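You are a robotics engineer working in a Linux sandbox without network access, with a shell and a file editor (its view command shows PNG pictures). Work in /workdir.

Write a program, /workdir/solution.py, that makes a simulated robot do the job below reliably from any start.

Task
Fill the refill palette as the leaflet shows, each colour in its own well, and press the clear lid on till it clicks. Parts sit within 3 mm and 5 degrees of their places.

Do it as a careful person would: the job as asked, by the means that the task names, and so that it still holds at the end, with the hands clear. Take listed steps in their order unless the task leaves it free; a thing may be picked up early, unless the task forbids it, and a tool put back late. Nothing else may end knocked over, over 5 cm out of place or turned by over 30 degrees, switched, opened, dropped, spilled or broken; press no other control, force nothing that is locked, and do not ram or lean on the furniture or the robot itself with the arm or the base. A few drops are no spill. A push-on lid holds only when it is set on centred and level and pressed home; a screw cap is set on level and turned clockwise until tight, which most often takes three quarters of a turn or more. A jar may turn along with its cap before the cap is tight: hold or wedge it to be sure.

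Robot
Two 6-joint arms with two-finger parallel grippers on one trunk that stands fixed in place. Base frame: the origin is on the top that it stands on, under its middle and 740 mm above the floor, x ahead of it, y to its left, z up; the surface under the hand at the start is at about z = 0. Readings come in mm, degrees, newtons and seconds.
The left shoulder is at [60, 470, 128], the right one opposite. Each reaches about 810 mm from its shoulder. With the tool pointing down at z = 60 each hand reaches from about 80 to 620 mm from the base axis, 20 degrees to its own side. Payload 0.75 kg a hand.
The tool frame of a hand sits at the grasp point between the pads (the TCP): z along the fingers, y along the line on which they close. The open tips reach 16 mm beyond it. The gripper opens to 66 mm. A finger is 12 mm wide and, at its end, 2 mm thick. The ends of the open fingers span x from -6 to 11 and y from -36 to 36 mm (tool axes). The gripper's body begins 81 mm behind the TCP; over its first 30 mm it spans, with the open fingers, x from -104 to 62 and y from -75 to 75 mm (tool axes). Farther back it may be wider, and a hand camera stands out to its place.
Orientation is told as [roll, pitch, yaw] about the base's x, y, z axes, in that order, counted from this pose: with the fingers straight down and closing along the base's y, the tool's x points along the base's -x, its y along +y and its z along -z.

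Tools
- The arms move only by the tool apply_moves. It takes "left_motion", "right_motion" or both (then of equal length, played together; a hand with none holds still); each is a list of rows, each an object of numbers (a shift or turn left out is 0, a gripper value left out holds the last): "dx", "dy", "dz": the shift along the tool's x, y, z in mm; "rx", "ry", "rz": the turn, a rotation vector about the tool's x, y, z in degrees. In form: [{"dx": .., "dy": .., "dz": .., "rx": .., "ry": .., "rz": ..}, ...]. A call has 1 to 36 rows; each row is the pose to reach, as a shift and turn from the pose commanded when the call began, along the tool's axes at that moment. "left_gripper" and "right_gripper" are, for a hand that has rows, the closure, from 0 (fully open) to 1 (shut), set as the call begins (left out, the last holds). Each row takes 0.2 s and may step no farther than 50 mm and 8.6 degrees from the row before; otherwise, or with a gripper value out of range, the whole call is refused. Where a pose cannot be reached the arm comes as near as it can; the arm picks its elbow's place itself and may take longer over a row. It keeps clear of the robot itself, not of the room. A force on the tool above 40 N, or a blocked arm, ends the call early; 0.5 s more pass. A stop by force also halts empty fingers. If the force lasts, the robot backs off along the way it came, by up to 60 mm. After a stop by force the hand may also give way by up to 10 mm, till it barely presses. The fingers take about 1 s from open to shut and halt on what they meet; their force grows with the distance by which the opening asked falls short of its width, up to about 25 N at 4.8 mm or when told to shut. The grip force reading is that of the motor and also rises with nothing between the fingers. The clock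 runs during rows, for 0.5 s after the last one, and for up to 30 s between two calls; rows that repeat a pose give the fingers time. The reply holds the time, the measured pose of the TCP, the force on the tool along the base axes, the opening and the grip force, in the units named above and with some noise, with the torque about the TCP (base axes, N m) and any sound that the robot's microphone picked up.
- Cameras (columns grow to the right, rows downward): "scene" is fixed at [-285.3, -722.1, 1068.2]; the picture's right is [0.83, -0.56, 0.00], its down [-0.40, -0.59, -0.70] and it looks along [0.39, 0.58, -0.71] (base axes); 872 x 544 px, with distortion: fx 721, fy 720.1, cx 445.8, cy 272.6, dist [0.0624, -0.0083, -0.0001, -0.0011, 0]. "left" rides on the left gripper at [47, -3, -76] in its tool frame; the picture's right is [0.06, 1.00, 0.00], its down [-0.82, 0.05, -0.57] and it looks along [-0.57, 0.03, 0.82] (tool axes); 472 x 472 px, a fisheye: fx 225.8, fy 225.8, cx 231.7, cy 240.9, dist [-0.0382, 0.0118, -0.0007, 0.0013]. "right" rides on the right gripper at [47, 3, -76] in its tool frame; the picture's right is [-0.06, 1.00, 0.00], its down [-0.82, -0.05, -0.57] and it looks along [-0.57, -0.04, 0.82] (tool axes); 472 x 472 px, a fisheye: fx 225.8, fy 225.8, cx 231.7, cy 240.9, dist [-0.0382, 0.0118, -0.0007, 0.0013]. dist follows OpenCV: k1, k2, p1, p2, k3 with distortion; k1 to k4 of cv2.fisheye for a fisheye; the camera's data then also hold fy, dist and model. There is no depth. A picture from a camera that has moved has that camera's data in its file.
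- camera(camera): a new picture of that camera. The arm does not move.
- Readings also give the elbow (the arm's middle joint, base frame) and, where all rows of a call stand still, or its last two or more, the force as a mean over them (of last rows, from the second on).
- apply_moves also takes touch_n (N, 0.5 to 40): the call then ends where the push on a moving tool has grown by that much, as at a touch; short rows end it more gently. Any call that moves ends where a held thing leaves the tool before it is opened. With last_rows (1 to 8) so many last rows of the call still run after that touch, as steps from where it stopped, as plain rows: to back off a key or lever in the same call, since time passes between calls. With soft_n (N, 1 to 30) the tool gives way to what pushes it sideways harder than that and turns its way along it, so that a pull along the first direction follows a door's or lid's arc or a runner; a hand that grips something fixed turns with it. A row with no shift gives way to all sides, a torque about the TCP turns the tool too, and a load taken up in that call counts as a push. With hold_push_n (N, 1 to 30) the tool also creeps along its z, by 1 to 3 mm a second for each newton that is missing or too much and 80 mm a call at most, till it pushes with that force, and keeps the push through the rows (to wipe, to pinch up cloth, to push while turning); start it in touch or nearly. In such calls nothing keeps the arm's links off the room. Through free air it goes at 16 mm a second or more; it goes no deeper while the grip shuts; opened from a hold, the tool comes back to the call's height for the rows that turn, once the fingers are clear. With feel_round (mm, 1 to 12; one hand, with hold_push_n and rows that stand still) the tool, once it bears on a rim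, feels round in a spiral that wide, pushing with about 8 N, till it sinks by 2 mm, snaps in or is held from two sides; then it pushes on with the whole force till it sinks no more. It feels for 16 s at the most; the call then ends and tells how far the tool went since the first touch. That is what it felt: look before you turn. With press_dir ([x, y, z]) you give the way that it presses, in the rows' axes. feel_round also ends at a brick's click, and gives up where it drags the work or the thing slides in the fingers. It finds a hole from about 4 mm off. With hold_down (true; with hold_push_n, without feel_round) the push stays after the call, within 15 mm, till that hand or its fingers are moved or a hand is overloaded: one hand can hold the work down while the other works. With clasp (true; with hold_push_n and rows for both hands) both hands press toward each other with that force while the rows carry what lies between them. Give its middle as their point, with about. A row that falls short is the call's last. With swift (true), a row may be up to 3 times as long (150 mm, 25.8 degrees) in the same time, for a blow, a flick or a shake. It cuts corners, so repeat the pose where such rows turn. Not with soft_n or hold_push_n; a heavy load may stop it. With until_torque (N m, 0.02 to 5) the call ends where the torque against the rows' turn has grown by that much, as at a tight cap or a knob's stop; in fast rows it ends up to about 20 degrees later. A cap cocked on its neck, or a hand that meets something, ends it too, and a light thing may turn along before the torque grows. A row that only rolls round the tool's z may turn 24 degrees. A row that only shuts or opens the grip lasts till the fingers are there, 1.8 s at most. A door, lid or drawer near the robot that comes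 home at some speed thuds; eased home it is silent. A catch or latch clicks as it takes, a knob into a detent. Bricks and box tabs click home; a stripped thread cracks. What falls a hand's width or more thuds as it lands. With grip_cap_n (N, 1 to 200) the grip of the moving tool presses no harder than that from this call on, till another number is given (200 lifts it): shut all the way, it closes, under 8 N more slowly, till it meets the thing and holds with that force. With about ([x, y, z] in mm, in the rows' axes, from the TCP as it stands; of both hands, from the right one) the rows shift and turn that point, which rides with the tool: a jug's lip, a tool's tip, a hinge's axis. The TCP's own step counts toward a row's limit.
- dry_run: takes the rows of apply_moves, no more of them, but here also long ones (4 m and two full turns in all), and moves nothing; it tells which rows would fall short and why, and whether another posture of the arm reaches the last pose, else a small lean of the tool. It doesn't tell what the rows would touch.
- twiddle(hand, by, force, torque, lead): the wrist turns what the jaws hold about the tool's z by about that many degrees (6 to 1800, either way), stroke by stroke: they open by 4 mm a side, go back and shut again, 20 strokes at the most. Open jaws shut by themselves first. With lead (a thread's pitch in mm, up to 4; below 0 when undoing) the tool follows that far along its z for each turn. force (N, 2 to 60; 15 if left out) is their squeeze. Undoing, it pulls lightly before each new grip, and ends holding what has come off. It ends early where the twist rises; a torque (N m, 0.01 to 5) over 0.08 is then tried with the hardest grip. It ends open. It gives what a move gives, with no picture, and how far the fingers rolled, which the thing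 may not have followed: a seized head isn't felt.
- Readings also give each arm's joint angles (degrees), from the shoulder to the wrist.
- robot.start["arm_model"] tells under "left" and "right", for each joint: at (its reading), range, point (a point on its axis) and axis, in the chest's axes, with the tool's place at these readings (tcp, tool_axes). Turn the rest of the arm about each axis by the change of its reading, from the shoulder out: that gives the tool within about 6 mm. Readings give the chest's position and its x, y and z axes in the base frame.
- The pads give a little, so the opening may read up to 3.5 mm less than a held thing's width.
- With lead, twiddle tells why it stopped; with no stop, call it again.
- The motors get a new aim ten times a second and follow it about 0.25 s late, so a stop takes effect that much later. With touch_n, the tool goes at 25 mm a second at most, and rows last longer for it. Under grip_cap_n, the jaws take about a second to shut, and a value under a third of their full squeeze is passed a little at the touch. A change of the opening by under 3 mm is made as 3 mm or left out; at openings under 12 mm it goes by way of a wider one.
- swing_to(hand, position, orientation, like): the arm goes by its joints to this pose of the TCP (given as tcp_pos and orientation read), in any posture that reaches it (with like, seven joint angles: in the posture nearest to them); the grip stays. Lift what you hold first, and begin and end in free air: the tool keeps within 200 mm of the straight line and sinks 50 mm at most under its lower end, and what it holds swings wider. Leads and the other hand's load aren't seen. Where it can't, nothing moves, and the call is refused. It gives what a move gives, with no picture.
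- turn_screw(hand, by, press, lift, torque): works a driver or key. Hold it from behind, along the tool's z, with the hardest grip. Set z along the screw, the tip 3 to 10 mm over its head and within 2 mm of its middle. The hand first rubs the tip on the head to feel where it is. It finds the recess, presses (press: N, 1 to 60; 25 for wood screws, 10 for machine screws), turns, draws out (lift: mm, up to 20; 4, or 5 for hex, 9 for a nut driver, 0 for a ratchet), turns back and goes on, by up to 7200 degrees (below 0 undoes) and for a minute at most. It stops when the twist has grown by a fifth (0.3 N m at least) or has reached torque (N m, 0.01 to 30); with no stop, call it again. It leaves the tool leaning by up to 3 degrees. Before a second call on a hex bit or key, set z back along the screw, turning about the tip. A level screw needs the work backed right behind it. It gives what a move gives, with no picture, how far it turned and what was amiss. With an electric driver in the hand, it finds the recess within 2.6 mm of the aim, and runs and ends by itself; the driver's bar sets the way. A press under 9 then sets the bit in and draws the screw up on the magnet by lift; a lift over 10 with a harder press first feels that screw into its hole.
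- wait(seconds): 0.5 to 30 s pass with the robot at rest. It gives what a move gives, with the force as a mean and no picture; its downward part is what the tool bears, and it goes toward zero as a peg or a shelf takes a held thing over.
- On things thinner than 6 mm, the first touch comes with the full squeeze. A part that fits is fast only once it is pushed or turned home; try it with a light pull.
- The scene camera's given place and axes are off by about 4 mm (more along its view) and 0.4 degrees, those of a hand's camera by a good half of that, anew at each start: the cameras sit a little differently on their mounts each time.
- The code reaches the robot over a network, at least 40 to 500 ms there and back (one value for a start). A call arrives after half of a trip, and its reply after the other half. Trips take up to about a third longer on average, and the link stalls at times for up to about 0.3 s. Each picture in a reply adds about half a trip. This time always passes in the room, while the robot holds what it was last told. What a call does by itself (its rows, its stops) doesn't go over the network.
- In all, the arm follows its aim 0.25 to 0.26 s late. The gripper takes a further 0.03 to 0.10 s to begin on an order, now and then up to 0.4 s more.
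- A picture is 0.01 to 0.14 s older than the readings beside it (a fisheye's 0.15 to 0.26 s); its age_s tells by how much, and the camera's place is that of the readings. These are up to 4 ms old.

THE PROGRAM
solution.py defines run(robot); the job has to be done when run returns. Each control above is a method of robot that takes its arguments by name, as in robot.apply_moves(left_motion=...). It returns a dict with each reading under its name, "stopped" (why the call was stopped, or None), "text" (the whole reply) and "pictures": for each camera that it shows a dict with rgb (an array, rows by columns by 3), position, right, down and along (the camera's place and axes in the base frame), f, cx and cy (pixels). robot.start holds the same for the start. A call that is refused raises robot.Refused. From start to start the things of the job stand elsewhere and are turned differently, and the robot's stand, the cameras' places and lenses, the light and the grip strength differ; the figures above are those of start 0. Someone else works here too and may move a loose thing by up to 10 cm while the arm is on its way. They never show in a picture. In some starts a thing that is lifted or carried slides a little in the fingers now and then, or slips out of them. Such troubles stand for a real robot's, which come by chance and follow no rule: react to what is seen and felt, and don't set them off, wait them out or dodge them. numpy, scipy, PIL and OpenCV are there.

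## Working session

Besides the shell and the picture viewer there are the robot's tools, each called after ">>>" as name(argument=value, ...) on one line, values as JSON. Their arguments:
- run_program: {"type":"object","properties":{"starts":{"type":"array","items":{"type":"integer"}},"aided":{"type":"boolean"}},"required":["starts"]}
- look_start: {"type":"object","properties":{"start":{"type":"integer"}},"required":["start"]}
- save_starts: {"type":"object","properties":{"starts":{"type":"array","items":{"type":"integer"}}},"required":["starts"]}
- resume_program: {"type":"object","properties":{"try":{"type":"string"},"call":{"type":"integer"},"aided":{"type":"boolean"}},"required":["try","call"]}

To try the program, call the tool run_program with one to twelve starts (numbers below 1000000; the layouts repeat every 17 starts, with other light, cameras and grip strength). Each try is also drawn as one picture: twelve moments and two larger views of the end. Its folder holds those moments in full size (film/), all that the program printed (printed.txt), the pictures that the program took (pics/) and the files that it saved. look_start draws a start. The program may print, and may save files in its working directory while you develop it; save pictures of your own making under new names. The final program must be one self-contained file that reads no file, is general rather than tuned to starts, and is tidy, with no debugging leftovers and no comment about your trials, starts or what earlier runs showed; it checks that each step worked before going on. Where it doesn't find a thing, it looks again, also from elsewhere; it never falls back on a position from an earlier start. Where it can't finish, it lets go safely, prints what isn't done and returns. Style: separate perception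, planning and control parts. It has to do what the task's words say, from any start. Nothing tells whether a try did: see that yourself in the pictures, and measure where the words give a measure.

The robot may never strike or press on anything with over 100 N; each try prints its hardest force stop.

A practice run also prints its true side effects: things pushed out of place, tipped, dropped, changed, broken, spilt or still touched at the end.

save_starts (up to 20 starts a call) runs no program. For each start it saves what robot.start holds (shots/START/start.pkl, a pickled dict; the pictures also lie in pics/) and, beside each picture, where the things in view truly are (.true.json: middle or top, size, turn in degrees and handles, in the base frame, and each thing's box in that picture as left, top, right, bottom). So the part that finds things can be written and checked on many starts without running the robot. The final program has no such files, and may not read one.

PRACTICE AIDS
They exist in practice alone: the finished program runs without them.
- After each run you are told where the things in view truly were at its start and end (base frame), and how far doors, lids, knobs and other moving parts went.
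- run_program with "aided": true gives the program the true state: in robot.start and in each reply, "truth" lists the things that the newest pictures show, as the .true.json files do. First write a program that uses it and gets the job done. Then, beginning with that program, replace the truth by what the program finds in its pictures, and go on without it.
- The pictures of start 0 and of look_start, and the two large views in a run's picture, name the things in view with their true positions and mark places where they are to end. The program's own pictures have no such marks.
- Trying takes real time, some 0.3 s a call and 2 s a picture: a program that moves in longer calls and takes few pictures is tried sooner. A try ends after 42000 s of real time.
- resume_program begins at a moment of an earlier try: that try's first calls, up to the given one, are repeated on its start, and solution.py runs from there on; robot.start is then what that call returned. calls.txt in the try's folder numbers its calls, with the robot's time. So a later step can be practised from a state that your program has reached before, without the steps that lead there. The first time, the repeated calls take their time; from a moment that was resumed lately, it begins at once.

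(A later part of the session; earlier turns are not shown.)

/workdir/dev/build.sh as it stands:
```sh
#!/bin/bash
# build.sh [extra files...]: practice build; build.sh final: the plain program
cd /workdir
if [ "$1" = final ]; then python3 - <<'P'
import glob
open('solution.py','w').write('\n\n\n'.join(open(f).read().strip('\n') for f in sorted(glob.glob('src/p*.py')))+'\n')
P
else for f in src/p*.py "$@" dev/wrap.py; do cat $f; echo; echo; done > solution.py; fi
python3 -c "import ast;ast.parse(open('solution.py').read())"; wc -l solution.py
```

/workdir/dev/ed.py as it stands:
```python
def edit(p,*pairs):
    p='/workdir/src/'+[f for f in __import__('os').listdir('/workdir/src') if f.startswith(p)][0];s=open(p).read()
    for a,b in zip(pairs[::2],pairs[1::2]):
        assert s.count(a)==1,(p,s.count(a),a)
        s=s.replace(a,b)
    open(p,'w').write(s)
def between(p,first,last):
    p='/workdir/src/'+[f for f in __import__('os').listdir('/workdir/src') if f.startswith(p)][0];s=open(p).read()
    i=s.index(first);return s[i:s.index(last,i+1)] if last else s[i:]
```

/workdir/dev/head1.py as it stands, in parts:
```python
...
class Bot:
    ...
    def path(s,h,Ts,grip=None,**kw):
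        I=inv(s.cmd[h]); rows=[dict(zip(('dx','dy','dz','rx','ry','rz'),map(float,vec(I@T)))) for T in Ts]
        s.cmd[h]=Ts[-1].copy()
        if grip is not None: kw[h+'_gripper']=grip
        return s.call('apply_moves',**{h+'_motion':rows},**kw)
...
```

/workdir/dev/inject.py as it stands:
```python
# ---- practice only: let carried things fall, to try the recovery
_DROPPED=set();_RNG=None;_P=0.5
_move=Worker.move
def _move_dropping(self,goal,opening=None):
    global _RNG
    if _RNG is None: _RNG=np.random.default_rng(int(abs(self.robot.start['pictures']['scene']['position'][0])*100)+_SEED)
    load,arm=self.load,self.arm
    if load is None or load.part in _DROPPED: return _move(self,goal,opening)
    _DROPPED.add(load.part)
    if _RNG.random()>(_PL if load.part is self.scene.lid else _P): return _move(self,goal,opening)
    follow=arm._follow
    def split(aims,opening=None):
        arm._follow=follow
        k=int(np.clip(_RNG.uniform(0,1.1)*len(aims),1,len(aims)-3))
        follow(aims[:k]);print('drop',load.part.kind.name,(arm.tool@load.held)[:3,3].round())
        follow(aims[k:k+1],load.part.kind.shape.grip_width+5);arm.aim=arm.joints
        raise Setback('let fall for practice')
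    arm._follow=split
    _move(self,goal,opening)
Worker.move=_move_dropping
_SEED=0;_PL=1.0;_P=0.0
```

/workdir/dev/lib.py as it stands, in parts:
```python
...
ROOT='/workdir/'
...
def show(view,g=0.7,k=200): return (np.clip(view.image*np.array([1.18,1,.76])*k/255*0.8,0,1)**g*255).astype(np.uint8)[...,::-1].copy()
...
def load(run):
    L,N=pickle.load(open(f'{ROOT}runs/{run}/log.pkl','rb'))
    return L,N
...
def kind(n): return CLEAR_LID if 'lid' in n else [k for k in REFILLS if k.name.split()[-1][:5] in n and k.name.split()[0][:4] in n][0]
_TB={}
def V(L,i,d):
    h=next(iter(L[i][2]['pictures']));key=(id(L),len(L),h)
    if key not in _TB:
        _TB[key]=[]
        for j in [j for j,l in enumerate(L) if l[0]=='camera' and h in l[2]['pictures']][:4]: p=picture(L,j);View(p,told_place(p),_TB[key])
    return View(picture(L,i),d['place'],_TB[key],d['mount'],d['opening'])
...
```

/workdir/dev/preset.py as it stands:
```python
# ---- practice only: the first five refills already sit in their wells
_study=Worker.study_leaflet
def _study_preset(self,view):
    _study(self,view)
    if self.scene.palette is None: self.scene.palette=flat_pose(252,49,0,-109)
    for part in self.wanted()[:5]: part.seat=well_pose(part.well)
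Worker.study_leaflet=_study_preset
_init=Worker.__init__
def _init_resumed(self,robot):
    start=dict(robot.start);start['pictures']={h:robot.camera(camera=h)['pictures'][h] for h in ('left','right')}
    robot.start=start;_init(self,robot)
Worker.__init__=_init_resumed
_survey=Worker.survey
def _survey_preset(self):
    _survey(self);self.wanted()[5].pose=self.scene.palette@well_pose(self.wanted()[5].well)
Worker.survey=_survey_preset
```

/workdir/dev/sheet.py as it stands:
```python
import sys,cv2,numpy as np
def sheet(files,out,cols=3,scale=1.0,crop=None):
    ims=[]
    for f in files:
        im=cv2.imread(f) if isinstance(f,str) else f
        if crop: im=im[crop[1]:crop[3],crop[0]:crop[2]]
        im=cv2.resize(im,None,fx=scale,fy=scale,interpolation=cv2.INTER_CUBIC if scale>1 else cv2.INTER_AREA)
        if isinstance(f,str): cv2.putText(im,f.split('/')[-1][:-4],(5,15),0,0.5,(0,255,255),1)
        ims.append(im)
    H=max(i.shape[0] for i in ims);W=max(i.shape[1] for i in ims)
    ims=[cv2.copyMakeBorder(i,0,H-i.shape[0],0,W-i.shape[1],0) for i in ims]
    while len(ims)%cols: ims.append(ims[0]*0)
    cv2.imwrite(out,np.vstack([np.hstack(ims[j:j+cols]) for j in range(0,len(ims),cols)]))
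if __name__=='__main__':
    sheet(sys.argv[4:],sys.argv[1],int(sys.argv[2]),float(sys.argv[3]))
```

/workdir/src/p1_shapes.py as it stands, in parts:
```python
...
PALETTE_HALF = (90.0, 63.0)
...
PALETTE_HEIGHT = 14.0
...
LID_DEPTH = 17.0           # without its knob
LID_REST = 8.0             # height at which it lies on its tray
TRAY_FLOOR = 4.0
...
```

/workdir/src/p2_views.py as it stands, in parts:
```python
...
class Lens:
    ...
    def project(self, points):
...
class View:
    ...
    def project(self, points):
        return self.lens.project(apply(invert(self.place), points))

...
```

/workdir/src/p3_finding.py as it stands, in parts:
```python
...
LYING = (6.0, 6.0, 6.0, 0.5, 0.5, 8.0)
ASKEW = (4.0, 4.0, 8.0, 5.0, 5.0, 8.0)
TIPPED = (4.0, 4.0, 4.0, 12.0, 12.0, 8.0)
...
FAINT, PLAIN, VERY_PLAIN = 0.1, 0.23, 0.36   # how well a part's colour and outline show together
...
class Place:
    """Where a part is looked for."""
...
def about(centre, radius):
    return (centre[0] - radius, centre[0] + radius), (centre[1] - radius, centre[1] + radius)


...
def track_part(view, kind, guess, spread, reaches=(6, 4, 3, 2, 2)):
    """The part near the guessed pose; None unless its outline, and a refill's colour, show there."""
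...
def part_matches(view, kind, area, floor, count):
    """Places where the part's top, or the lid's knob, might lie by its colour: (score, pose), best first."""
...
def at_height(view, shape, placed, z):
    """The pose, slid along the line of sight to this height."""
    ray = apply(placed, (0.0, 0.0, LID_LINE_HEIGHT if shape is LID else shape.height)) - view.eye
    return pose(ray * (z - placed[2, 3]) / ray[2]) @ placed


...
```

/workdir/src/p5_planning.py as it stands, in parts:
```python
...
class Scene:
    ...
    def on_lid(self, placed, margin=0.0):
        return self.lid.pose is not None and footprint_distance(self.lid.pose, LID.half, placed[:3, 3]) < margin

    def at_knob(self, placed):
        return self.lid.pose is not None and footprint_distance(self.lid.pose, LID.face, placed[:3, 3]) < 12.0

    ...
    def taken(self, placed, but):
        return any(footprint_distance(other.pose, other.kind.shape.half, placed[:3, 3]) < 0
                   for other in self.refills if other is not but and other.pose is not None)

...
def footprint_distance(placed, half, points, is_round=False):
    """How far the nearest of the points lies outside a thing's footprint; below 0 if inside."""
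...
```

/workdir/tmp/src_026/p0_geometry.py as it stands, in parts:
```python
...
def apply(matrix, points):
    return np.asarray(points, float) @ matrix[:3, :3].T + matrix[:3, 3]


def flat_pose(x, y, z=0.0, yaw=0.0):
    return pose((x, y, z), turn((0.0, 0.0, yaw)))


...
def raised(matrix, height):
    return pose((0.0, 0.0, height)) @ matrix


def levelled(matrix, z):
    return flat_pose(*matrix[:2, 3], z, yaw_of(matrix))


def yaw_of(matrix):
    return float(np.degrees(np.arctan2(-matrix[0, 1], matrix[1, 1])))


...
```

View /tmp/a.png

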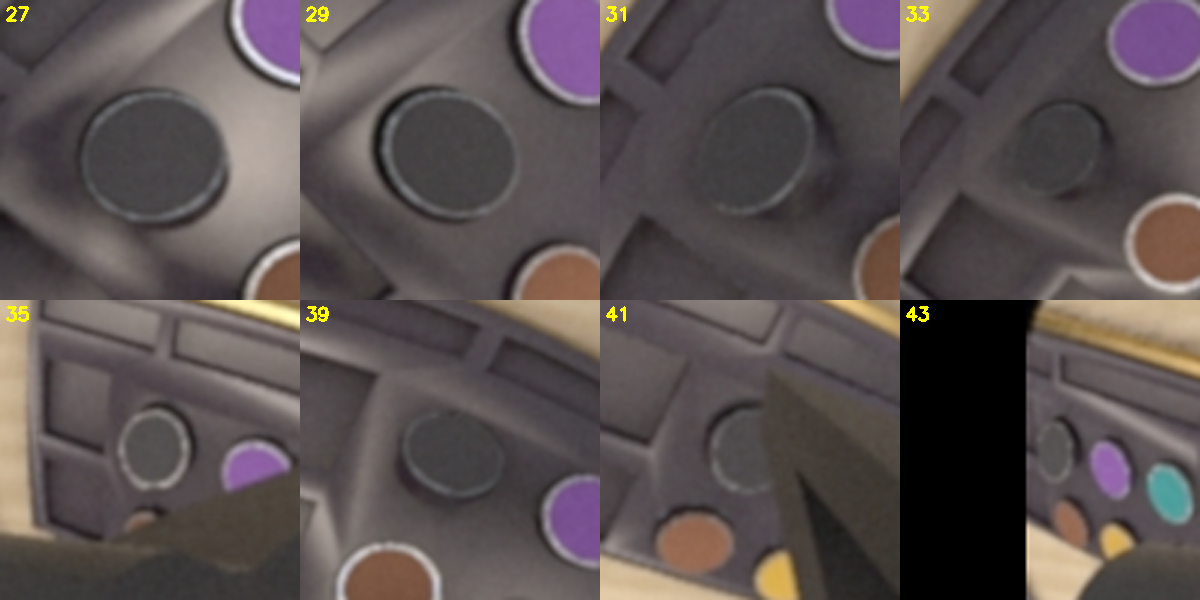

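```bash
cd /workdir && python3 - <<'E'
import sys;sys.path.insert(0,'dev')
from ed import edit
edit('p3','''    level: bool = True
''','''    spread: tuple = LYING
''','''    reaches = (2, 2) if not view.lens.fisheye else (5, 4, 3, 2, 2) if place.level else (12, 9, 6, 4, 3, 2, 2)
''','''    reaches = (2, 2) if not view.lens.fisheye else (12, 9, 6, 4, 3, 2, 2) if place.spread is ASKEW else (5, 4, 3, 2, 2)
''','''guess, LYING if place.level else ASKEW, reaches)''','''guess, place.spread, reaches)''',
'''    seen = flat_pose(*apply(seen, (0.0, 0.0, shape.height)) - (0.0, 0.0, shape.height), yaw_of(seen))
    floor = first[2, 3]
''','''    seen, floor = upright(shape, seen), first[2, 3]
''','''def likely_pose(view''','''def upright(shape, seen):
    """The pose, set level about the middle of the part's top."""
    return raised(flat_pose(*apply(seen, (0.0, 0.0, shape.height)), yaw_of(seen)), -shape.height)


def likely_pose(view''','''    return levelled(at_height(view, shape, seen, floor), floor)
''','''    return at_height(view, shape, upright(shape, seen), floor)
''','''    return levelled(at_height(view, shape, seen, height), height)
''','''    return at_height(view, shape, seen, height)
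''')
edit('p5','''PLAIN, level=False)''','''PLAIN, ASKEW)''','''        return (Place(TRAY_FLOOR, self.in_the_open, PLAIN), Place(PALETTE_HEIGHT - 3.0, self.on_palette, VERY_PLAIN),
                Place(LID_REST + LID_DEPTH, lambda placed: self.on_lid(placed) and not self.at_knob(placed), PLAIN))
''','''        places = ((TRAY_FLOOR, self.in_the_open, PLAIN), (PALETTE_HEIGHT - 3.0, self.on_palette, VERY_PLAIN),
                  (LID_REST + LID_DEPTH, lambda placed: self.on_lid(placed) and not self.at_knob(placed), PLAIN))
        return [Place(*place, spread) for spread in ((LYING, TIPPED) if part.origins else (LYING,)) for place in places]
''')
E
cat > dev/z22.py <<'E'
"""False finds of the black pan on the palette and in the open before it has been taken."""
import sys;sys.path.insert(0,'/workdir/dev')
from lib import *
import lib
k=kind('black eyeshadow');R={'L':[],'T':[]};n=0
for r in sorted(os.listdir(ROOT+'runs')):
    if r[:3] in sys.argv[1:] and os.path.exists(f'{ROOT}runs/{r}/log.pkl'):
        L,N=load(r);looks={i:d for i,t,d in N if t=='look'};lib._TB.clear()
        end=[i for i,t,d in N if t=='put_in_place' and 'black' in d['part']][0]
        seats=[i for i,t,d in N if t=='check_seated']
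        for i,t,d in N:
            if t=='follow_palette' and i<end+1 and i in seats and d['fit']:
                v=V(L,i,looks[i]);pal=d['fit']['pose'];n+=1
                for name,sp in (('L',LYING),('T',TIPPED)):
                    best=0
                    for s,g in part_matches(v,k,about(pal[:3,3],140),11,8):
                        if s>0.25 and footprint_distance(pal,PALETTE_HALF,g[:3,3])<0:
                            f=track_part(v,k,g,sp,(5,4,3,2,2))
                            if f: best=max(best,s*f.whole)
                    R[name].append((round(best,2),r[4:],i))
for name in R: print(name,n,np.percentile([x[0] for x in R[name]],[50,90]),[(float(a),b,c) for a,b,c in sorted(R[name])[-5:]])
E
python3 dev/z22.py 026 037 & python3 dev/z22.py 027; wait
```

```text
L 60 [0.   0.09] [(0.28, 'start322', 51), (0.28, 'start322', 131), (0.29, 'start319', 82), (0.29, 'start322', 75), (0.32, 'start322', 160)]
T 60 [0.   0.13] [(0.27, 'start322', 131), (0.28, 'start322', 51), (0.29, 'start319', 82), (0.29, 'start322', 75), (0.3, 'start322', 160)]
L 120 [0.   0.27] [(0.29, 'start6005', 88), (0.29, 'start6023', 99), (0.3, 'start6005', 61), (0.3, 'start6005', 176), (0.31, 'start6005', 147)]
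T 120 [0.   0.26] [(0.29, 'start212', 129), (0.29, 'start212', 157), (0.29, 'start6005', 61), (0.29, 'start6005', 176), (0.29, 'start6023', 99)]
```

```bash
cd /workdir && sed -i 's|self.wanted()\[5\].pose=self.scene.palette@well_pose(self.wanted()\[5\].well)|p=self.wanted()[5];p.pose=self.scene.palette@well_pose(p.well);p.origins=(flat_pose(286,308,4,0),)|' dev/preset.py && dev/build.sh dev/preset.py
```

```text
2055 solution.py
```

>>> resume_program(try="runs/037_start6025", call=185, aided=false)

```text
start 6025: the program ran to its end; ended at 723 s after 312 calls; force stops 0; side effects: none; picture: runs/043_start6025/film.png
truly, at the start (base frame, mm): refill palette middle [252.0, 48.0, 7.0], turned -109.0 degrees; cream eyeshadow refill middle [111.0, 329.0, 6.0], turned -127.0 degrees; gold eyeshadow refill middle [289.0, 214.0, 10.0], turned -89.0 degrees; brown eyeshadow refill middle [285.0, 358.0, 10.0], turned -89.0 degrees; teal eyeshadow refill middle [138.0, 224.0, 6.0], turned 41.0 degrees; purple eyeshadow refill middle [232.0, 357.0, 10.0], turned -89.0 degrees; black eyeshadow refill middle [287.0, 310.0, 10.0], turned -89.0 degrees; pink blusher refill middle [347.0, 247.0, 10.0], turned -85.0 degrees; orange blusher refill middle [345.0, 327.0, 10.0], turned -94.0 degrees; double-ended brush middle [208.0, -168.0, 10.0], turned -90.0 degrees; mini lip gloss middle [82.0, -193.0, 6.0], turned -166.0 degrees; clear palette lid middle [310.0, -210.0, 28.0], turned -90.0 degrees; palette leaflet middle [512.0, 75.0, 133.0], turned -89.0 degrees; lid tray middle [280.0, -210.0, 13.0], turned -90.0 degrees; refill tray middle [289.0, 286.0, 7.0], turned -89.0 degrees; blue eyeshadow refill middle [288.0, 262.0, 10.0], turned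 -89.0 degrees
truly, at the end (base frame, mm): refill palette middle [252.0, 48.0, 7.0], turned -109.0 degrees; cream eyeshadow refill middle [307.0, 99.0, 14.0], turned -14.0 degrees; gold eyeshadow refill middle [294.0, 60.0, 14.0], turned -98.0 degrees; brown eyeshadow refill middle [281.0, 23.0, 14.0], turned -158.0 degrees; teal eyeshadow refill middle [266.0, 112.0, 14.0], turned 131.0 degrees; purple eyeshadow refill middle [253.0, 75.0, 14.0], turned -19.0 degrees; black eyeshadow refill middle [240.0, 37.0, 14.0], turned 13.0 degrees; pink blusher refill middle [267.0, -20.0, 14.0], turned -109.0 degrees; orange blusher refill middle [226.0, -5.0, 14.0], turned -109.0 degrees; double-ended brush middle [220.0, 90.0, 16.0], turned -109.0 degrees; mini lip gloss middle [194.0, 13.0, 16.0], turned -109.0 degrees; clear palette lid middle [252.0, 48.0, 27.0], turned -109.0 degrees; blue plug middle [350.0, -536.0, 5.0], turned -90.0 degrees; lit mirror middle [475.0, -542.0, 105.0], turned -90.0 degrees; blue plug middle [349.0, -604.0, 5.0], turned -90.0 degrees; blue lead middle [246.0, -570.0, 2.0]
Setback with the black eyeshadow: it doesn't go in.
The palette is filled and its lid is on.
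calls 313 pics 75 real 535 cpu 32
```

```bash
cd /workdir && python3 dev/sm.py 043_start6025 24 125 | cut -c1-130 | head -50; sed -i 's/^_SEED=.*/_SEED=5;_PL=0.0;_P=0.4/' dev/inject.py; dev/build.sh dev/inject.py
```

```text
  25     0 calibrate left off [-0.06 -0.1   0.17  0.32  0.44 -0.75] lift 0.3 n 4 pal (248.8 48.1 0.0 y-109.1 t0.0)
  25     0 put_in_place {'part': 'black eyeshadow'}
  31     0 crossing (237.8 34.9 12.7 y-61.4 t0.0)
  34   372 settle calls 2
  35   373 sink left -1.5 at [238.3   34.95  17.23] calls 1
  38   377 pick_up black eyeshadow left held (3.5 -0.0 21.9 y-0.0 t0.0) op 24.6 calls 13
  43   384 settle calls 2
  46   387 settle calls 2
  46   387 line_up (238.3 34.8 7.9 y-109.1 t0.2) held (3.5 -0.0 22.2 y-0.0 t0.0) calls 8
  49   390 sink left 2.8 at [238.    34.85  13.19] calls 3
  55   396 settle calls 2
  56     0 settle calls 0
  56     0 line_up (237.8 35.2 8.1 y-109.2 t0.2) held (3.8 0.0 21.5 y-0.0 t0.0) calls 6
  60   401 sink left 2.4 at [237.75  35.82  13.03] calls 4
  68   409 settle calls 4
  69     0 settle calls 0
  69     0 line_up (238.4 33.8 8.0 y-109.2 t0.2) held (3.9 0.0 21.3 y-0.0 t0.0) calls 8
  74   415 sink left 2.7 at [237.58  34.9   13.21] calls 5
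  85   426 settle calls 7
  88   429 settle calls 2
  88   429 line_up (237.4 35.9 7.9 y-109.1 t0.1) held (3.8 0.0 21.2 y-0.0 t0.0) calls 13
  91   432 sink left 2.6 at [238.08  36.05  12.98] calls 3
  96   437 settle calls 1
  98   438 settle calls 1
  98   438 line_up (236.9 34.6 8.0 y-109.2 t0.1) held (3.8 0.0 21.3 y-0.0 t0.0) calls 6
 101   442 sink left 2.5 at [237.34  34.87  13.  ] calls 3
 115   457 settle calls 10
 124   467 settle calls 8
 124   467 line_up (238.7 35.4 8.0 y-109.2 t0.2) held (3.7 0.0 21.3 y-0.0 t0.0) calls 22
2060 solution.py
```

>>> run_program(starts=[6001,6004,6008,6010,6013,6015], aided=false)

```text
start 6001: the program ran to its end; ended at 736 s after 482 calls; force stops 0; side effects: none; picture: runs/044_start6001/film.png
truly, at the start (base frame, mm): refill palette middle [299.0, -2.0, 7.0], turned -6.0 degrees; cream eyeshadow refill middle [134.0, 176.0, 6.0], turned 171.0 degrees; gold eyeshadow refill middle [283.0, 213.0, 10.0], turned -90.0 degrees; brown eyeshadow refill middle [283.0, 357.0, 10.0], turned -90.0 degrees; teal eyeshadow refill middle [117.0, 225.0, 6.0], turned 18.0 degrees; purple eyeshadow refill middle [229.0, 357.0, 10.0], turned -90.0 degrees; black eyeshadow refill middle [283.0, 309.0, 10.0], turned -90.0 degrees; pink blusher refill middle [342.0, 245.0, 10.0], turned -86.0 degrees; orange blusher refill middle [342.0, 325.0, 10.0], turned -95.0 degrees; double-ended brush middle [93.0, -104.0, 6.0], turned 38.0 degrees; mini lip gloss middle [214.0, -268.0, 10.0], turned -84.0 degrees; clear palette lid middle [314.0, -208.0, 28.0], turned -89.0 degrees; lit mirror middle [475.0, -542.0, 105.0], turned -90.0 degrees; blue plug middle [350.0, -536.0, 5.0], turned -90.0 degrees; purple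 pyjama top middle [528.0, -353.0, 44.0], its own corners (two of the hem, then the upper outer ends) [[622.0, -345.0, 4.0], [518.0, -371.0, 2.0], [609.0, -224.0, 12.0], [597.0, -412.0, 1.0]], the middle of its top edge [418.0, -321.0, 4.0], 12% lying open; blue plug middle [349.0, -604.0, 5.0], turned -90.0 degrees
truly, at the end (base frame, mm): refill palette middle [298.0, -2.0, 7.0], turned -6.0 degrees; cream eyeshadow refill middle [237.0, 41.0, 14.0], turned 43.0 degrees; gold eyeshadow refill middle [278.0, 37.0, 14.0], turned -114.0 degrees; brown eyeshadow refill middle [317.0, 33.0, 14.0], turned -131.0 degrees; teal eyeshadow refill middle [233.0, -2.0, 14.0], turned 129.0 degrees; purple eyeshadow refill middle [273.0, -5.0, 14.0], turned 148.0 degrees; black eyeshadow refill middle [353.0, 68.0, 13.0], turned 178.0 degrees; pink blusher refill middle [361.0, 28.0, 14.0], turned -96.0 degrees; orange blusher refill middle [356.0, -15.0, 14.0], turned 174.0 degrees; double-ended brush middle [261.0, -41.0, 16.0], turned 174.0 degrees; mini lip gloss middle [345.0, -51.0, 16.0], turned -7.0 degrees; clear palette lid middle [314.0, -208.0, 28.0], turned -89.0 degrees; blue plug middle [350.0, -536.0, 5.0], turned -90.0 degrees; lit mirror middle [475.0, -542.0, 105.0], turned -90.0 degrees; blue plug middle [349.0, -604.0, 5.0], turned -90.0 degrees; blue lead middle [246.0, -570.0, 2.0]
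drop gold eyeshadow [280.  40.  33.]
Setback with the gold eyeshadow: let fall for practice.
drop brown eyeshadow [299. 222.  37.]
Setback with the brown eyeshadow: let fall for practice.
drop teal eyeshadow [133. 192.  38.]
Setback with the teal eyeshadow: let fall for practice.
drop purple eyeshadow [276.  -5.  32.]
Setback with the purple eyeshadow: let fall for practice.
drop black eyeshadow [310.  52.  38.]
Setback with the black eyeshadow: let fall for practice.
drop pink blusher [345. 231.  42.]
Setback with the pink blusher: let fall for practice.
drop orange blusher [349. 205.  40.]
Setback with the orange blusher: let fall for practice.
Not done: the black eyeshadow can't be found within reach; so the lid is left off.
calls 483 pics 127 real 846 cpu 66

start 6004: the program ran to its end; ended at 719 s after 365 calls; force stops 0; side effects: none; picture: runs/044_start6004/film.png
truly, at the start (base frame, mm): refill palette middle [301.0, 34.0, 7.0], turned 78.0 degrees; cream eyeshadow refill middle [134.0, 180.0, 6.0], turned 66.0 degrees; gold eyeshadow refill middle [283.0, 213.0, 10.0], turned -90.0 degrees; brown eyeshadow refill middle [283.0, 357.0, 10.0], turned -90.0 degrees; teal eyeshadow refill middle [98.0, 256.0, 6.0], turned -58.0 degrees; purple eyeshadow refill middle [229.0, 357.0, 10.0], turned -90.0 degrees; black eyeshadow refill middle [283.0, 309.0, 10.0], turned -90.0 degrees; pink blusher refill middle [342.0, 245.0, 10.0], turned -86.0 degrees; orange blusher refill middle [342.0, 325.0, 10.0], turned -95.0 degrees; double-ended brush middle [89.0, -180.0, 6.0], turned -115.0 degrees; mini lip gloss middle [138.0, -270.0, 6.0], turned 167.0 degrees; clear palette lid middle [315.0, -236.0, 28.0], turned -88.0 degrees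; palette leaflet middle [515.0, 60.0, 133.0], turned -90.0 degrees; green eyeshadow refill middle [229.0, 309.0, 10.0], turned -90.0 degrees; refill tray middle [285.0, 285.0, 7.0], turned -90.0 degrees; blue eyeshadow refill middle [283.0, 261.0, 10.0], turned -90.0 degrees
truly, at the end (base frame, mm): refill palette middle [300.0, 33.0, 7.0], turned 78.0 degrees; cream eyeshadow refill middle [252.0, -22.0, 14.0], turned 23.0 degrees; gold eyeshadow refill middle [260.0, 17.0, 14.0], turned -114.0 degrees; brown eyeshadow refill middle [268.0, 55.0, 14.0], turned -154.0 degrees; teal eyeshadow refill middle [294.0, -32.0, 14.0], turned -41.0 degrees; purple eyeshadow refill middle [302.0, 8.0, 14.0], turned -170.0 degrees; black eyeshadow refill middle [311.0, 46.0, 14.0], turned 27.0 degrees; pink blusher refill middle [278.0, 99.0, 14.0], turned -12.0 degrees; orange blusher refill middle [320.0, 89.0, 14.0], turned -102.0 degrees; double-ended brush middle [337.0, -8.0, 16.0], turned 78.0 degrees; mini lip gloss middle [354.0, 75.0, 16.0], turned 78.0 degrees; clear palette lid middle [300.0, 33.0, 27.0], turned -102.0 degrees; blue plug middle [350.0, -536.0, 5.0], turned -90.0 degrees; lit mirror middle [475.0, -542.0, 105.0], turned -90.0 degrees; blue plug middle [349.0, -604.0, 5.0], turned -90.0 degrees; blue lead middle [246.0, -570.0, 2.0]
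drop purple eyeshadow [290.  31.  35.]
Setback with the purple eyeshadow: let fall for practice.
drop pink blusher [298. 159.  36.]
Setback with the pink blusher: let fall for practice.
drop brush [332.  -7.  35.]
Setback with the brush: let fall for practice.
The palette is filled and its lid is on.
calls 366 pics 96 real 796 cpu 43

start 6008: the program ran to its end; ended at 513 s after 344 calls; force stops 0; side effects: none; picture: runs/044_start6008/film.png
truly, at the start (base frame, mm): refill palette middle [252.0, 48.0, 7.0], turned -109.0 degrees; cream eyeshadow refill middle [111.0, 329.0, 6.0], turned -127.0 degrees; gold eyeshadow refill middle [289.0, 214.0, 10.0], turned -89.0 degrees; brown eyeshadow refill middle [285.0, 358.0, 10.0], turned -89.0 degrees; teal eyeshadow refill middle [138.0, 224.0, 6.0], turned 41.0 degrees; purple eyeshadow refill middle [232.0, 357.0, 10.0], turned -89.0 degrees; black eyeshadow refill middle [287.0, 310.0, 10.0], turned -89.0 degrees; pink blusher refill middle [347.0, 247.0, 10.0], turned -85.0 degrees; orange blusher refill middle [345.0, 327.0, 10.0], turned -94.0 degrees; double-ended brush middle [208.0, -168.0, 10.0], turned -90.0 degrees; mini lip gloss middle [82.0, -193.0, 6.0], turned -166.0 degrees; clear palette lid middle [310.0, -210.0, 28.0], turned -90.0 degrees; lit mirror middle [475.0, -542.0, 105.0], turned -90.0 degrees; blue plug middle [350.0, -536.0, 5.0], turned -90.0 degrees; purple pyjama top middle [528.0, -353.0, 44.0], its own corners (two of the hem, then the upper outer ends) [[622.0, -345.0, 4.0], [518.0, -371.0, 2.0], [609.0, -224.0, 12.0], [597.0, -412.0, 1.0]], the middle of its top edge [418.0, -321.0, 4.0], 12% lying open; blue plug middle [349.0, -604.0, 5.0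], turned -90.0 degrees
truly, at the end (base frame, mm): refill palette middle [252.0, 49.0, 7.0], turned -108.0 degrees; cream eyeshadow refill middle [307.0, 99.0, 14.0], turned -15.0 degrees; gold eyeshadow refill middle [294.0, 61.0, 14.0], turned -97.0 degrees; brown eyeshadow refill middle [281.0, 24.0, 14.0], turned -158.0 degrees; teal eyeshadow refill middle [266.0, 113.0, 14.0], turned 138.0 degrees; purple eyeshadow refill middle [254.0, 75.0, 14.0], turned -18.0 degrees; black eyeshadow refill middle [241.0, 36.0, 14.0], turned 82.0 degrees; pink blusher refill middle [268.0, -19.0, 14.0], turned -108.0 degrees; orange blusher refill middle [227.0, -5.0, 14.0], turned -108.0 degrees; double-ended brush middle [220.0, 92.0, 16.0], turned -109.0 degrees; mini lip gloss middle [194.0, 13.0, 16.0], turned -108.0 degrees; clear palette lid middle [252.0, 49.0, 27.0], turned -108.0 degrees; blue plug middle [350.0, -536.0, 5.0], turned -90.0 degrees; lit mirror middle [475.0, -542.0, 105.0], turned -90.0 degrees; blue plug middle [349.0, -604.0, 5.0], turned -90.0 degrees; blue lead middle [246.0, -570.0, 2.0]
drop orange blusher [256.  92.  35.]
Setback with the orange blusher: let fall for practice.
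The palette is filled and its lid is on.
calls 345 pics 91 real 620 cpu 39

start 6010: the program ran to its end; ended at 714 s after 467 calls; force stops 0; side effects: none; picture: runs/044_start6010/film.png
truly, at the start (base frame, mm): refill palette middle [322.0, 46.0, 7.0], turned -94.0 degrees; cream eyeshadow refill middle [106.0, 183.0, 6.0], turned -63.0 degrees; gold eyeshadow refill middle [287.0, 211.0, 10.0], turned -93.0 degrees; brown eyeshadow refill middle [296.0, 355.0, 10.0], turned -93.0 degrees; teal eyeshadow refill middle [133.0, 270.0, 6.0], turned 167.0 degrees; purple eyeshadow refill middle [242.0, 358.0, 10.0], turned -93.0 degrees; black eyeshadow refill middle [293.0, 307.0, 10.0], turned -93.0 degrees; pink blusher refill middle [348.0, 240.0, 10.0], turned -89.0 degrees; orange blusher refill middle [353.0, 320.0, 10.0], turned -98.0 degrees; double-ended brush middle [102.0, -152.0, 6.0], turned 143.0 degrees; mini lip gloss middle [208.0, -268.0, 10.0], turned -85.0 degrees; clear palette lid middle [310.0, -210.0, 28.0], turned -90.0 degrees; lit mirror middle [475.0, -542.0, 105.0], turned -90.0 degrees; blue plug middle [350.0, -536.0, 5.0], turned -90.0 degrees; purple pyjama top middle [528.0, -353.0, 44.0], its own corners (two of the hem, then the upper outer ends) [[622.0, -345.0, 4.0], [518.0, -371.0, 2.0], [609.0, -224.0, 12.0], [597.0, -412.0, 1.0]], the middle of its top edge [418.0, -321.0, 4.0], 12% lying open; blue plug middle [349.0, -604.0, 5.0], turned -90.0 degrees
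truly, at the end (base frame, mm): refill palette middle [321.0, 47.0, 7.0], turned -94.0 degrees; cream eyeshadow refill middle [362.0, 109.0, 14.0], turned 52.0 degrees; gold eyeshadow refill middle [359.0, 70.0, 14.0], turned -143.0 degrees; brown eyeshadow refill middle [356.0, 29.0, 14.0], turned 144.0 degrees; teal eyeshadow refill middle [319.0, 112.0, 14.0], turned -34.0 degrees; purple eyeshadow refill middle [316.0, 72.0, 14.0], turned -67.0 degrees; black eyeshadow refill middle [313.0, 32.0, 14.0], turned 8.0 degrees; pink blusher refill middle [353.0, -14.0, 14.0], turned -94.0 degrees; orange blusher refill middle [310.0, -11.0, 14.0], turned -94.0 degrees; double-ended brush middle [279.0, 81.0, 16.0], turned -94.0 degrees; mini lip gloss middle [274.0, -3.0, 16.0], turned -94.0 degrees; clear palette lid middle [321.0, 47.0, 27.0], turned -94.0 degrees; blue plug middle [350.0, -536.0, 5.0], turned -90.0 degrees; lit mirror middle [475.0, -542.0, 105.0], turned -90.0 degrees; blue lead middle [246.0, -570.0, 2.0]; blue plug middle [349.0, -604.0, 5.0], turned -90.0 degrees
drop cream eyeshadow [116. 180.  37.]
Setback with the cream eyeshadow: let fall for practice.
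drop gold eyeshadow [355.  74.  34.]
Setback with the gold eyeshadow: let fall for practice.
drop brown eyeshadow [353.  30.  34.]
Setback with the brown eyeshadow: let fall for practice.
drop teal eyeshadow [204. 203.  37.]
Setback with the teal eyeshadow: let fall for practice.
Setback with the teal eyeshadow: the fingers don't get down beside it.
drop black eyeshadow [293. 229.  39.]
Setback with the black eyeshadow: let fall for practice.
drop brush [271.  71.  35.]
Setback with the brush: let fall for practice.
drop lip gloss [256. -70.  57.]
Setback with the lip gloss: let fall for practice.
Setback with the lip gloss: the fingers didn't close on it.
The palette is filled and its lid is on.
calls 468 pics 120 real 836 cpu 60

start 6013: the program ran to its end; ended at 697 s after 388 calls; force stops 0; side effects: none; picture: runs/044_start6013/film.png
truly, at the start (base frame, mm): refill palette middle [260.0, 46.0, 7.0], turned 83.0 degrees; cream eyeshadow refill middle [123.0, 187.0, 6.0], turned 125.0 degrees; gold eyeshadow refill middle [286.0, 209.0, 10.0], turned -92.0 degrees; brown eyeshadow refill middle [290.0, 353.0, 10.0], turned -92.0 degrees; teal eyeshadow refill middle [62.0, 213.0, 6.0], turned 130.0 degrees; purple eyeshadow refill middle [237.0, 355.0, 10.0], turned -92.0 degrees; black eyeshadow refill middle [289.0, 305.0, 10.0], turned -92.0 degrees; pink blusher refill middle [346.0, 239.0, 10.0], turned -88.0 degrees; orange blusher refill middle [348.0, 319.0, 10.0], turned -97.0 degrees; double-ended brush middle [116.0, -128.0, 6.0], turned 176.0 degrees; mini lip gloss middle [108.0, -193.0, 6.0], turned -107.0 degrees; clear palette lid middle [310.0, -210.0, 28.0], turned -90.0 degrees; palette leaflet middle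 [514.0, 66.0, 133.0], turned -90.0 degrees; green eyeshadow refill middle [235.0, 307.0, 10.0], turned -92.0 degrees; lid tray middle [280.0, -210.0, 13.0], turned -90.0 degrees; refill tray middle [290.0, 281.0, 7.0], turned -92.0 degrees
truly, at the end (base frame, mm): refill palette middle [260.0, 47.0, 7.0], turned 82.0 degrees; cream eyeshadow refill middle [215.0, -13.0, 14.0], turned 88.0 degrees; gold eyeshadow refill middle [220.0, 27.0, 14.0], turned 102.0 degrees; brown eyeshadow refill middle [252.0, 289.0, 10.0], turned -3.0 degrees; teal eyeshadow refill middle [258.0, -19.0, 14.0], turned 74.0 degrees; purple eyeshadow refill middle [263.0, 21.0, 14.0], turned -89.0 degrees; black eyeshadow refill middle [268.0, 61.0, 14.0], turned 31.0 degrees; pink blusher refill middle [231.0, 110.0, 14.0], turned -98.0 degrees; orange blusher refill middle [274.0, 104.0, 14.0], turned -98.0 degrees; double-ended brush middle [299.0, 9.0, 16.0], turned 83.0 degrees; mini lip gloss middle [310.0, 92.0, 16.0], turned -98.0 degrees; clear palette lid middle [310.0, -210.0, 28.0], turned -90.0 degrees; blue plug middle [350.0, -536.0, 5.0], turned -90.0 degrees; lit mirror middle [475.0, -542.0, 105.0], turned -90.0 degrees; blue lead middle [246.0, -570.0, 2.0]; blue plug middle [349.0, -604.0, 5.0], turned -90.0 degrees
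drop cream eyeshadow [130. 178.  36.]
Setback with the cream eyeshadow: let fall for practice.
drop gold eyeshadow [225.  35.  34.]
Setback with the gold eyeshadow: let fall for practice.
drop brown eyeshadow [277. 307.  40.]
Setback with the brown eyeshadow: let fall for practice.
Setback with the teal eyeshadow: it no longer lies where it was seen.
drop teal eyeshadow [247.  15.  34.]
Setback with the teal eyeshadow: let fall for practice.
Not done: the gold eyeshadow can't be found within reach; the brown eyeshadow can't be found within reach; so the lid is left off.
calls 389 pics 117 real 757 cpu 55

start 6015: the program ran to its end; ended at 548 s after 344 calls; force stops 0; side effects: none; picture: runs/044_start6015/film.png
truly, at the start (base frame, mm): refill palette middle [292.0, 27.0, 7.0], turned -92.0 degrees; cream eyeshadow refill middle [84.0, 281.0, 6.0], turned -135.0 degrees; gold eyeshadow refill middle [283.0, 213.0, 10.0], turned -90.0 degrees; brown eyeshadow refill middle [283.0, 357.0, 10.0], turned -90.0 degrees; teal eyeshadow refill middle [131.0, 229.0, 6.0], turned 124.0 degrees; purple eyeshadow refill middle [229.0, 357.0, 10.0], turned -90.0 degrees; black eyeshadow refill middle [283.0, 309.0, 10.0], turned -90.0 degrees; pink blusher refill middle [342.0, 245.0, 10.0], turned -86.0 degrees; orange blusher refill middle [342.0, 325.0, 10.0], turned -95.0 degrees; double-ended brush middle [214.0, -226.0, 10.0], turned -104.0 degrees; mini lip gloss middle [67.0, -115.0, 6.0], turned -94.0 degrees; clear palette lid middle [318.0, -209.0, 28.0], turned -88.0 degrees; palette leaflet middle [515.0, 60.0, 133.0], turned -90.0 degrees; blue eyeshadow refill middle [283.0, 261.0, 10.0], turned -90.0 degrees; refill tray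 middle [285.0, 285.0, 7.0], turned -90.0 degrees; green eyeshadow refill middle [229.0, 309.0, 10.0], turned -90.0 degrees
truly, at the end (base frame, mm): refill palette middle [291.0, 29.0, 7.0], turned -92.0 degrees; cream eyeshadow refill middle [329.0, 93.0, 14.0], turned -12.0 degrees; gold eyeshadow refill middle [328.0, 53.0, 14.0], turned -82.0 degrees; brown eyeshadow refill middle [326.0, 14.0, 14.0], turned -142.0 degrees; teal eyeshadow refill middle [286.0, 95.0, 14.0], turned -128.0 degrees; purple eyeshadow refill middle [285.0, 55.0, 14.0], turned 66.0 degrees; black eyeshadow refill middle [284.0, 15.0, 14.0], turned 58.0 degrees; pink blusher refill middle [325.0, -30.0, 14.0], turned 88.0 degrees; orange blusher refill middle [282.0, -29.0, 14.0], turned -2.0 degrees; double-ended brush middle [249.0, 63.0, 16.0], turned -92.0 degrees; mini lip gloss middle [245.0, -21.0, 16.0], turned 88.0 degrees; clear palette lid middle [291.0, 29.0, 27.0], turned -92.0 degrees; blue plug middle [351.0, -536.0, 5.0], turned -90.0 degrees; lit mirror middle [475.0, -542.0, 105.0], turned -90.0 degrees; blue plug middle [349.0, -604.0, 5.0], turned -90.0 degrees; blue lead middle [246.0, -570.0, 2.0]
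drop purple eyeshadow [283.  58.  34.]
Setback with the purple eyeshadow: let fall for practice.
The palette is filled and its lid is on.
calls 345 pics 92 real 653 cpu 40
```

```bash
cd /workdir && cat > /tmp/r.py <<'E'
import sys;sys.path.insert(0,'/workdir/dev')
from lib import *
ims=[]
for run,name,p in (('044_start6001','black',(353,68,13)),('044_start6013','gold',(220,27,14)),('044_start6013','brown',(252,289,10))):
    L,N=load(run);looks={j:d for j,t,d in N if t=='look'}
    s=[i for i,t,d in N if t=='put_in_place' and name in d['part']][1]
    near=sorted([i for i in looks if s<=i<s+30],key=lambda i:np.linalg.norm(looks[i]['place'][:3,3]-p))[:4]
    for i in near:
        v=V(L,i,looks[i]);c=v.project(np.array(p,float)).astype(int);r=50
        c=np.clip(c,0,471)
        im=cv2.copyMakeBorder(show(v),r,r,r,r,0)[c[1]:c[1]+2*r,c[0]:c[0]+2*r];im=cv2.resize(im,None,fx=3,fy=3,interpolation=cv2.INTER_CUBIC);cv2.putText(im,f'{name} {i}',(5,20),0,.6,(0,255,255),2);ims.append(im)
cv2.imwrite('/tmp/a.png',np.vstack([np.hstack(ims[i:i+4]) for i in range(0,len(ims),4)]))
E
python3 /tmp/r.py
```

```text
(no output)
```

View /tmp/a.png

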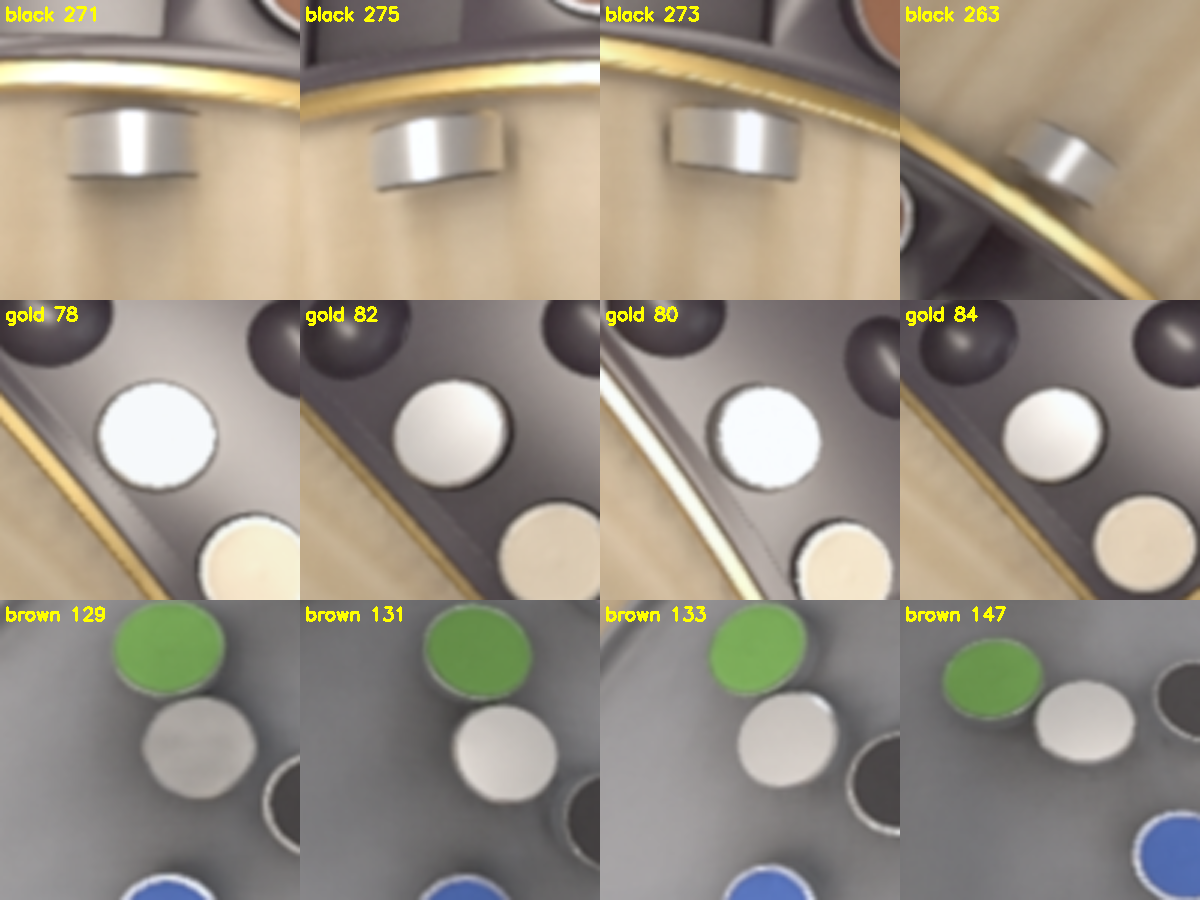

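```bash
cd /workdir && dev/build.sh final && awk 'length>120{print FILENAME": "FNR}' solution.py; diff tmp/final_029.py solution.py; python3 - <<'E'
import ast,re,collections
s=open('/workdir/solution.py').read();t=ast.parse(s)
names=[n.name for n in ast.walk(t) if isinstance(n,(ast.FunctionDef,ast.ClassDef))]+[x.id for n in t.body if isinstance(n,ast.Assign) for g in n.targets for x in ast.walk(g) if isinstance(x,ast.Name)]
c=collections.Counter(re.findall(r'\w+',s));print('unused',[n for n in names if c[n]<2])
print([l for l in s.splitlines() if re.search(r'open\(|pickle|truth|practice|start \d|TODO|debug',l)])
E
head -20 solution.py
```

```text
1966 solution.py
543a544
> TIPPED = (4.0, 4.0, 4.0, 12.0, 12.0, 8.0)
561c562
<     level: bool = True
---
>     spread: tuple = LYING
606c607,610
<     """From 0 to 1, how like one of the references each colour is; shade counts less than glare."""
---
>     """From 0 to 1, how like one of the references each colour is; shade counts less than glare.
> 
>     In full light a colour may be more than the camera can show, while in shade it shows as it is.
>     """
613,614c617,618
<     for reference in references:
<         own_tint, own_level = features(np.minimum(reference, view.brightest))
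---
>     for reference in np.unique(np.vstack([references, np.minimum(references, view.brightest)]), axis=0):
>         own_tint, own_level = features(reference)
682a687,692
> def track_lying(view, kind, guess):
>     """The part near the guessed pose, lying flat or else tipped by an edge under it; None if it doesn't show."""
>     reaches = (9, 6, 4, 2, 2)
>     return track_part(view, kind, guess, LYING, reaches) or track_part(view, kind, guess, TIPPED, reaches)
> 
> 
719c729
<     reaches = (2, 2) if not view.lens.fisheye else (5, 4, 3, 2, 2) if place.level else (12, 9, 6, 4, 3, 2, 2)
---
>     reaches = (2, 2) if not view.lens.fisheye else (12, 9, 6, 4, 3, 2, 2) if place.spread is ASKEW else (5, 4, 3, 2, 2)
723c733
<             fit = track_part(view, kind, guess, LYING if place.level else ASKEW, reaches)
---
>             fit = track_part(view, kind, guess, place.spread, reaches)
774a785,789
> def upright(shape, seen):
>     """The pose, set level about the middle of the part's top."""
>     return raised(flat_pose(*apply(seen, (0.0, 0.0, shape.height)), yaw_of(seen)), -shape.height)
> 
> 
780c795
<     return levelled(at_height(view, shape, seen, floor), floor)
---
>     return at_height(view, shape, upright(shape, seen), floor)
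787c802
<     floor = first[2, 3]
---
>     seen, floor = upright(shape, seen), first[2, 3]
790c805
<     return levelled(at_height(view, shape, seen, height), height)
---
>     return at_height(view, shape, seen, height)
965a981
> SIDE_STEP = 45.0           # between views of one part
1041c1057
<             fallen = Place(16.0, lambda placed: not self.behind_leaflet(placed), PLAIN, level=False)
---
>             fallen = Place(16.0, lambda placed: not self.behind_leaflet(placed), PLAIN, ASKEW)
1043,1044c1059,1061
<         return (Place(TRAY_FLOOR, self.in_the_open, PLAIN), Place(PALETTE_HEIGHT - 3.0, self.on_palette, VERY_PLAIN),
<                 Place(LID_REST + LID_DEPTH, lambda placed: self.on_lid(placed) and not self.at_knob(placed), PLAIN))
---
>         places = ((TRAY_FLOOR, self.in_the_open, PLAIN), (PALETTE_HEIGHT - 3.0, self.on_palette, VERY_PLAIN),
>                   (LID_REST + LID_DEPTH, lambda placed: self.on_lid(placed) and not self.at_knob(placed), PLAIN))
>         return [Place(*place, spread) for spread in ((LYING, TIPPED) if part.origins else (LYING,)) for place in places]
1230a1248,1253
> def with_side_views(arm, scene, part, tool):
>     """The pose and those to either side of it, for when glare or a shadow hides the part from there."""
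>     beside = (tool @ pose((0.0, side * SIDE_STEP, 0.0)) for side in (-1, 1))
>     return [tool] + [other for other in beside if merit(arm, scene, part, [other], 0.0) is not None]
> 
> 
1639a1663,1672
>     def spot_from_above(self, part, grasp):
>         """A view from over the place of this grasp, and the part's pose in it or None."""
>         for tool in with_side_views(self.arm, self.scene, part, look_pose(grasp)):
>             self.move(tool, part.kind.shape.grip_width + 2 * APPROACH_GAP)
>             view = self.arm.look()
>             seen = self.spot(view, part, about(part.pose[:3, 3], 140.0))
>             if seen is not None:
>                 break
>         return view, seen
> 
1641c1674
<         """Bring a hand's camera straight over the part. Gives the place from which it was seen."""
---
>         """Bring a hand's camera over the part. Gives the place from which it was seen."""
1650,1652c1683
<                 self.move(look_pose(placed @ invert(held)), part.kind.shape.grip_width + 2 * APPROACH_GAP)
<                 view = arm.look()
<                 hint = self.spot(view, part, about(placed[:3, 3], 140.0))
---
>                 view, hint = self.spot_from_above(part, placed @ invert(held))
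1676c1707
<         fit = track_part(view, part.kind, placed, LYING, (9, 6, 4, 2, 2))
---
>         fit = track_lying(view, part.kind, placed)
1808c1839
<         for tool in (None, view_from_above(arm, self.scene, part)):
---
>         for tool in [None] + with_side_views(arm, self.scene, part, view_from_above(arm, self.scene, part)):
1813,1815c1844,1849
<             if fit is None:
<                 raise Setback("it doesn't show in its well")
<             sights.append((apply(invert(self.scene.palette), view.eye), invert(self.scene.palette) @ fit.pose))
---
>             if fit is not None:
>                 sights.append((apply(invert(self.scene.palette), view.eye), invert(self.scene.palette) @ fit.pose))
>             if len(sights) == 2:
>                 break
>         else:
>             raise Setback("it doesn't show in its well")
unused ['FOREARM']
['    def in_the_open(self, placed):', '                              if score > 0.3 and scene.in_the_open(guess) and not scene.taken(guess, part)), None)', '        part.pose = resting_pose(view, shape, fit.pose, first_eye, placed, self.scene.in_the_open(placed))']
"""Fill the refill palette as its leaflet shows and press the clear lid on.

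Parts: geometry and the shapes of the things, perception, planning, control, and the job itself.
Lengths are in mm and angles in degrees; poses are 4 x 4 matrices.
"""
import copy
from dataclasses import dataclass

import cv2
import numpy as np
from scipy.optimize import least_squares, linear_sum_assignment
from scipy.spatial.transform import Rotation

# ======================================================================================
# Geometry
# ======================================================================================

TOOL_DOWN = np.diag([-1.0, 1.0, -1.0])
```

```bash
cd /workdir && cp solution.py tmp/final_045.py && grep -n "FOREARM" solution.py && md5sum solution.py
```

```text
862:SWIVEL, SHOULDER, ELBOW, FOREARM, WRIST, ROLL = range(6)
d6edbf17f1ec8cbf0b1a2535b479be2e  solution.py
```

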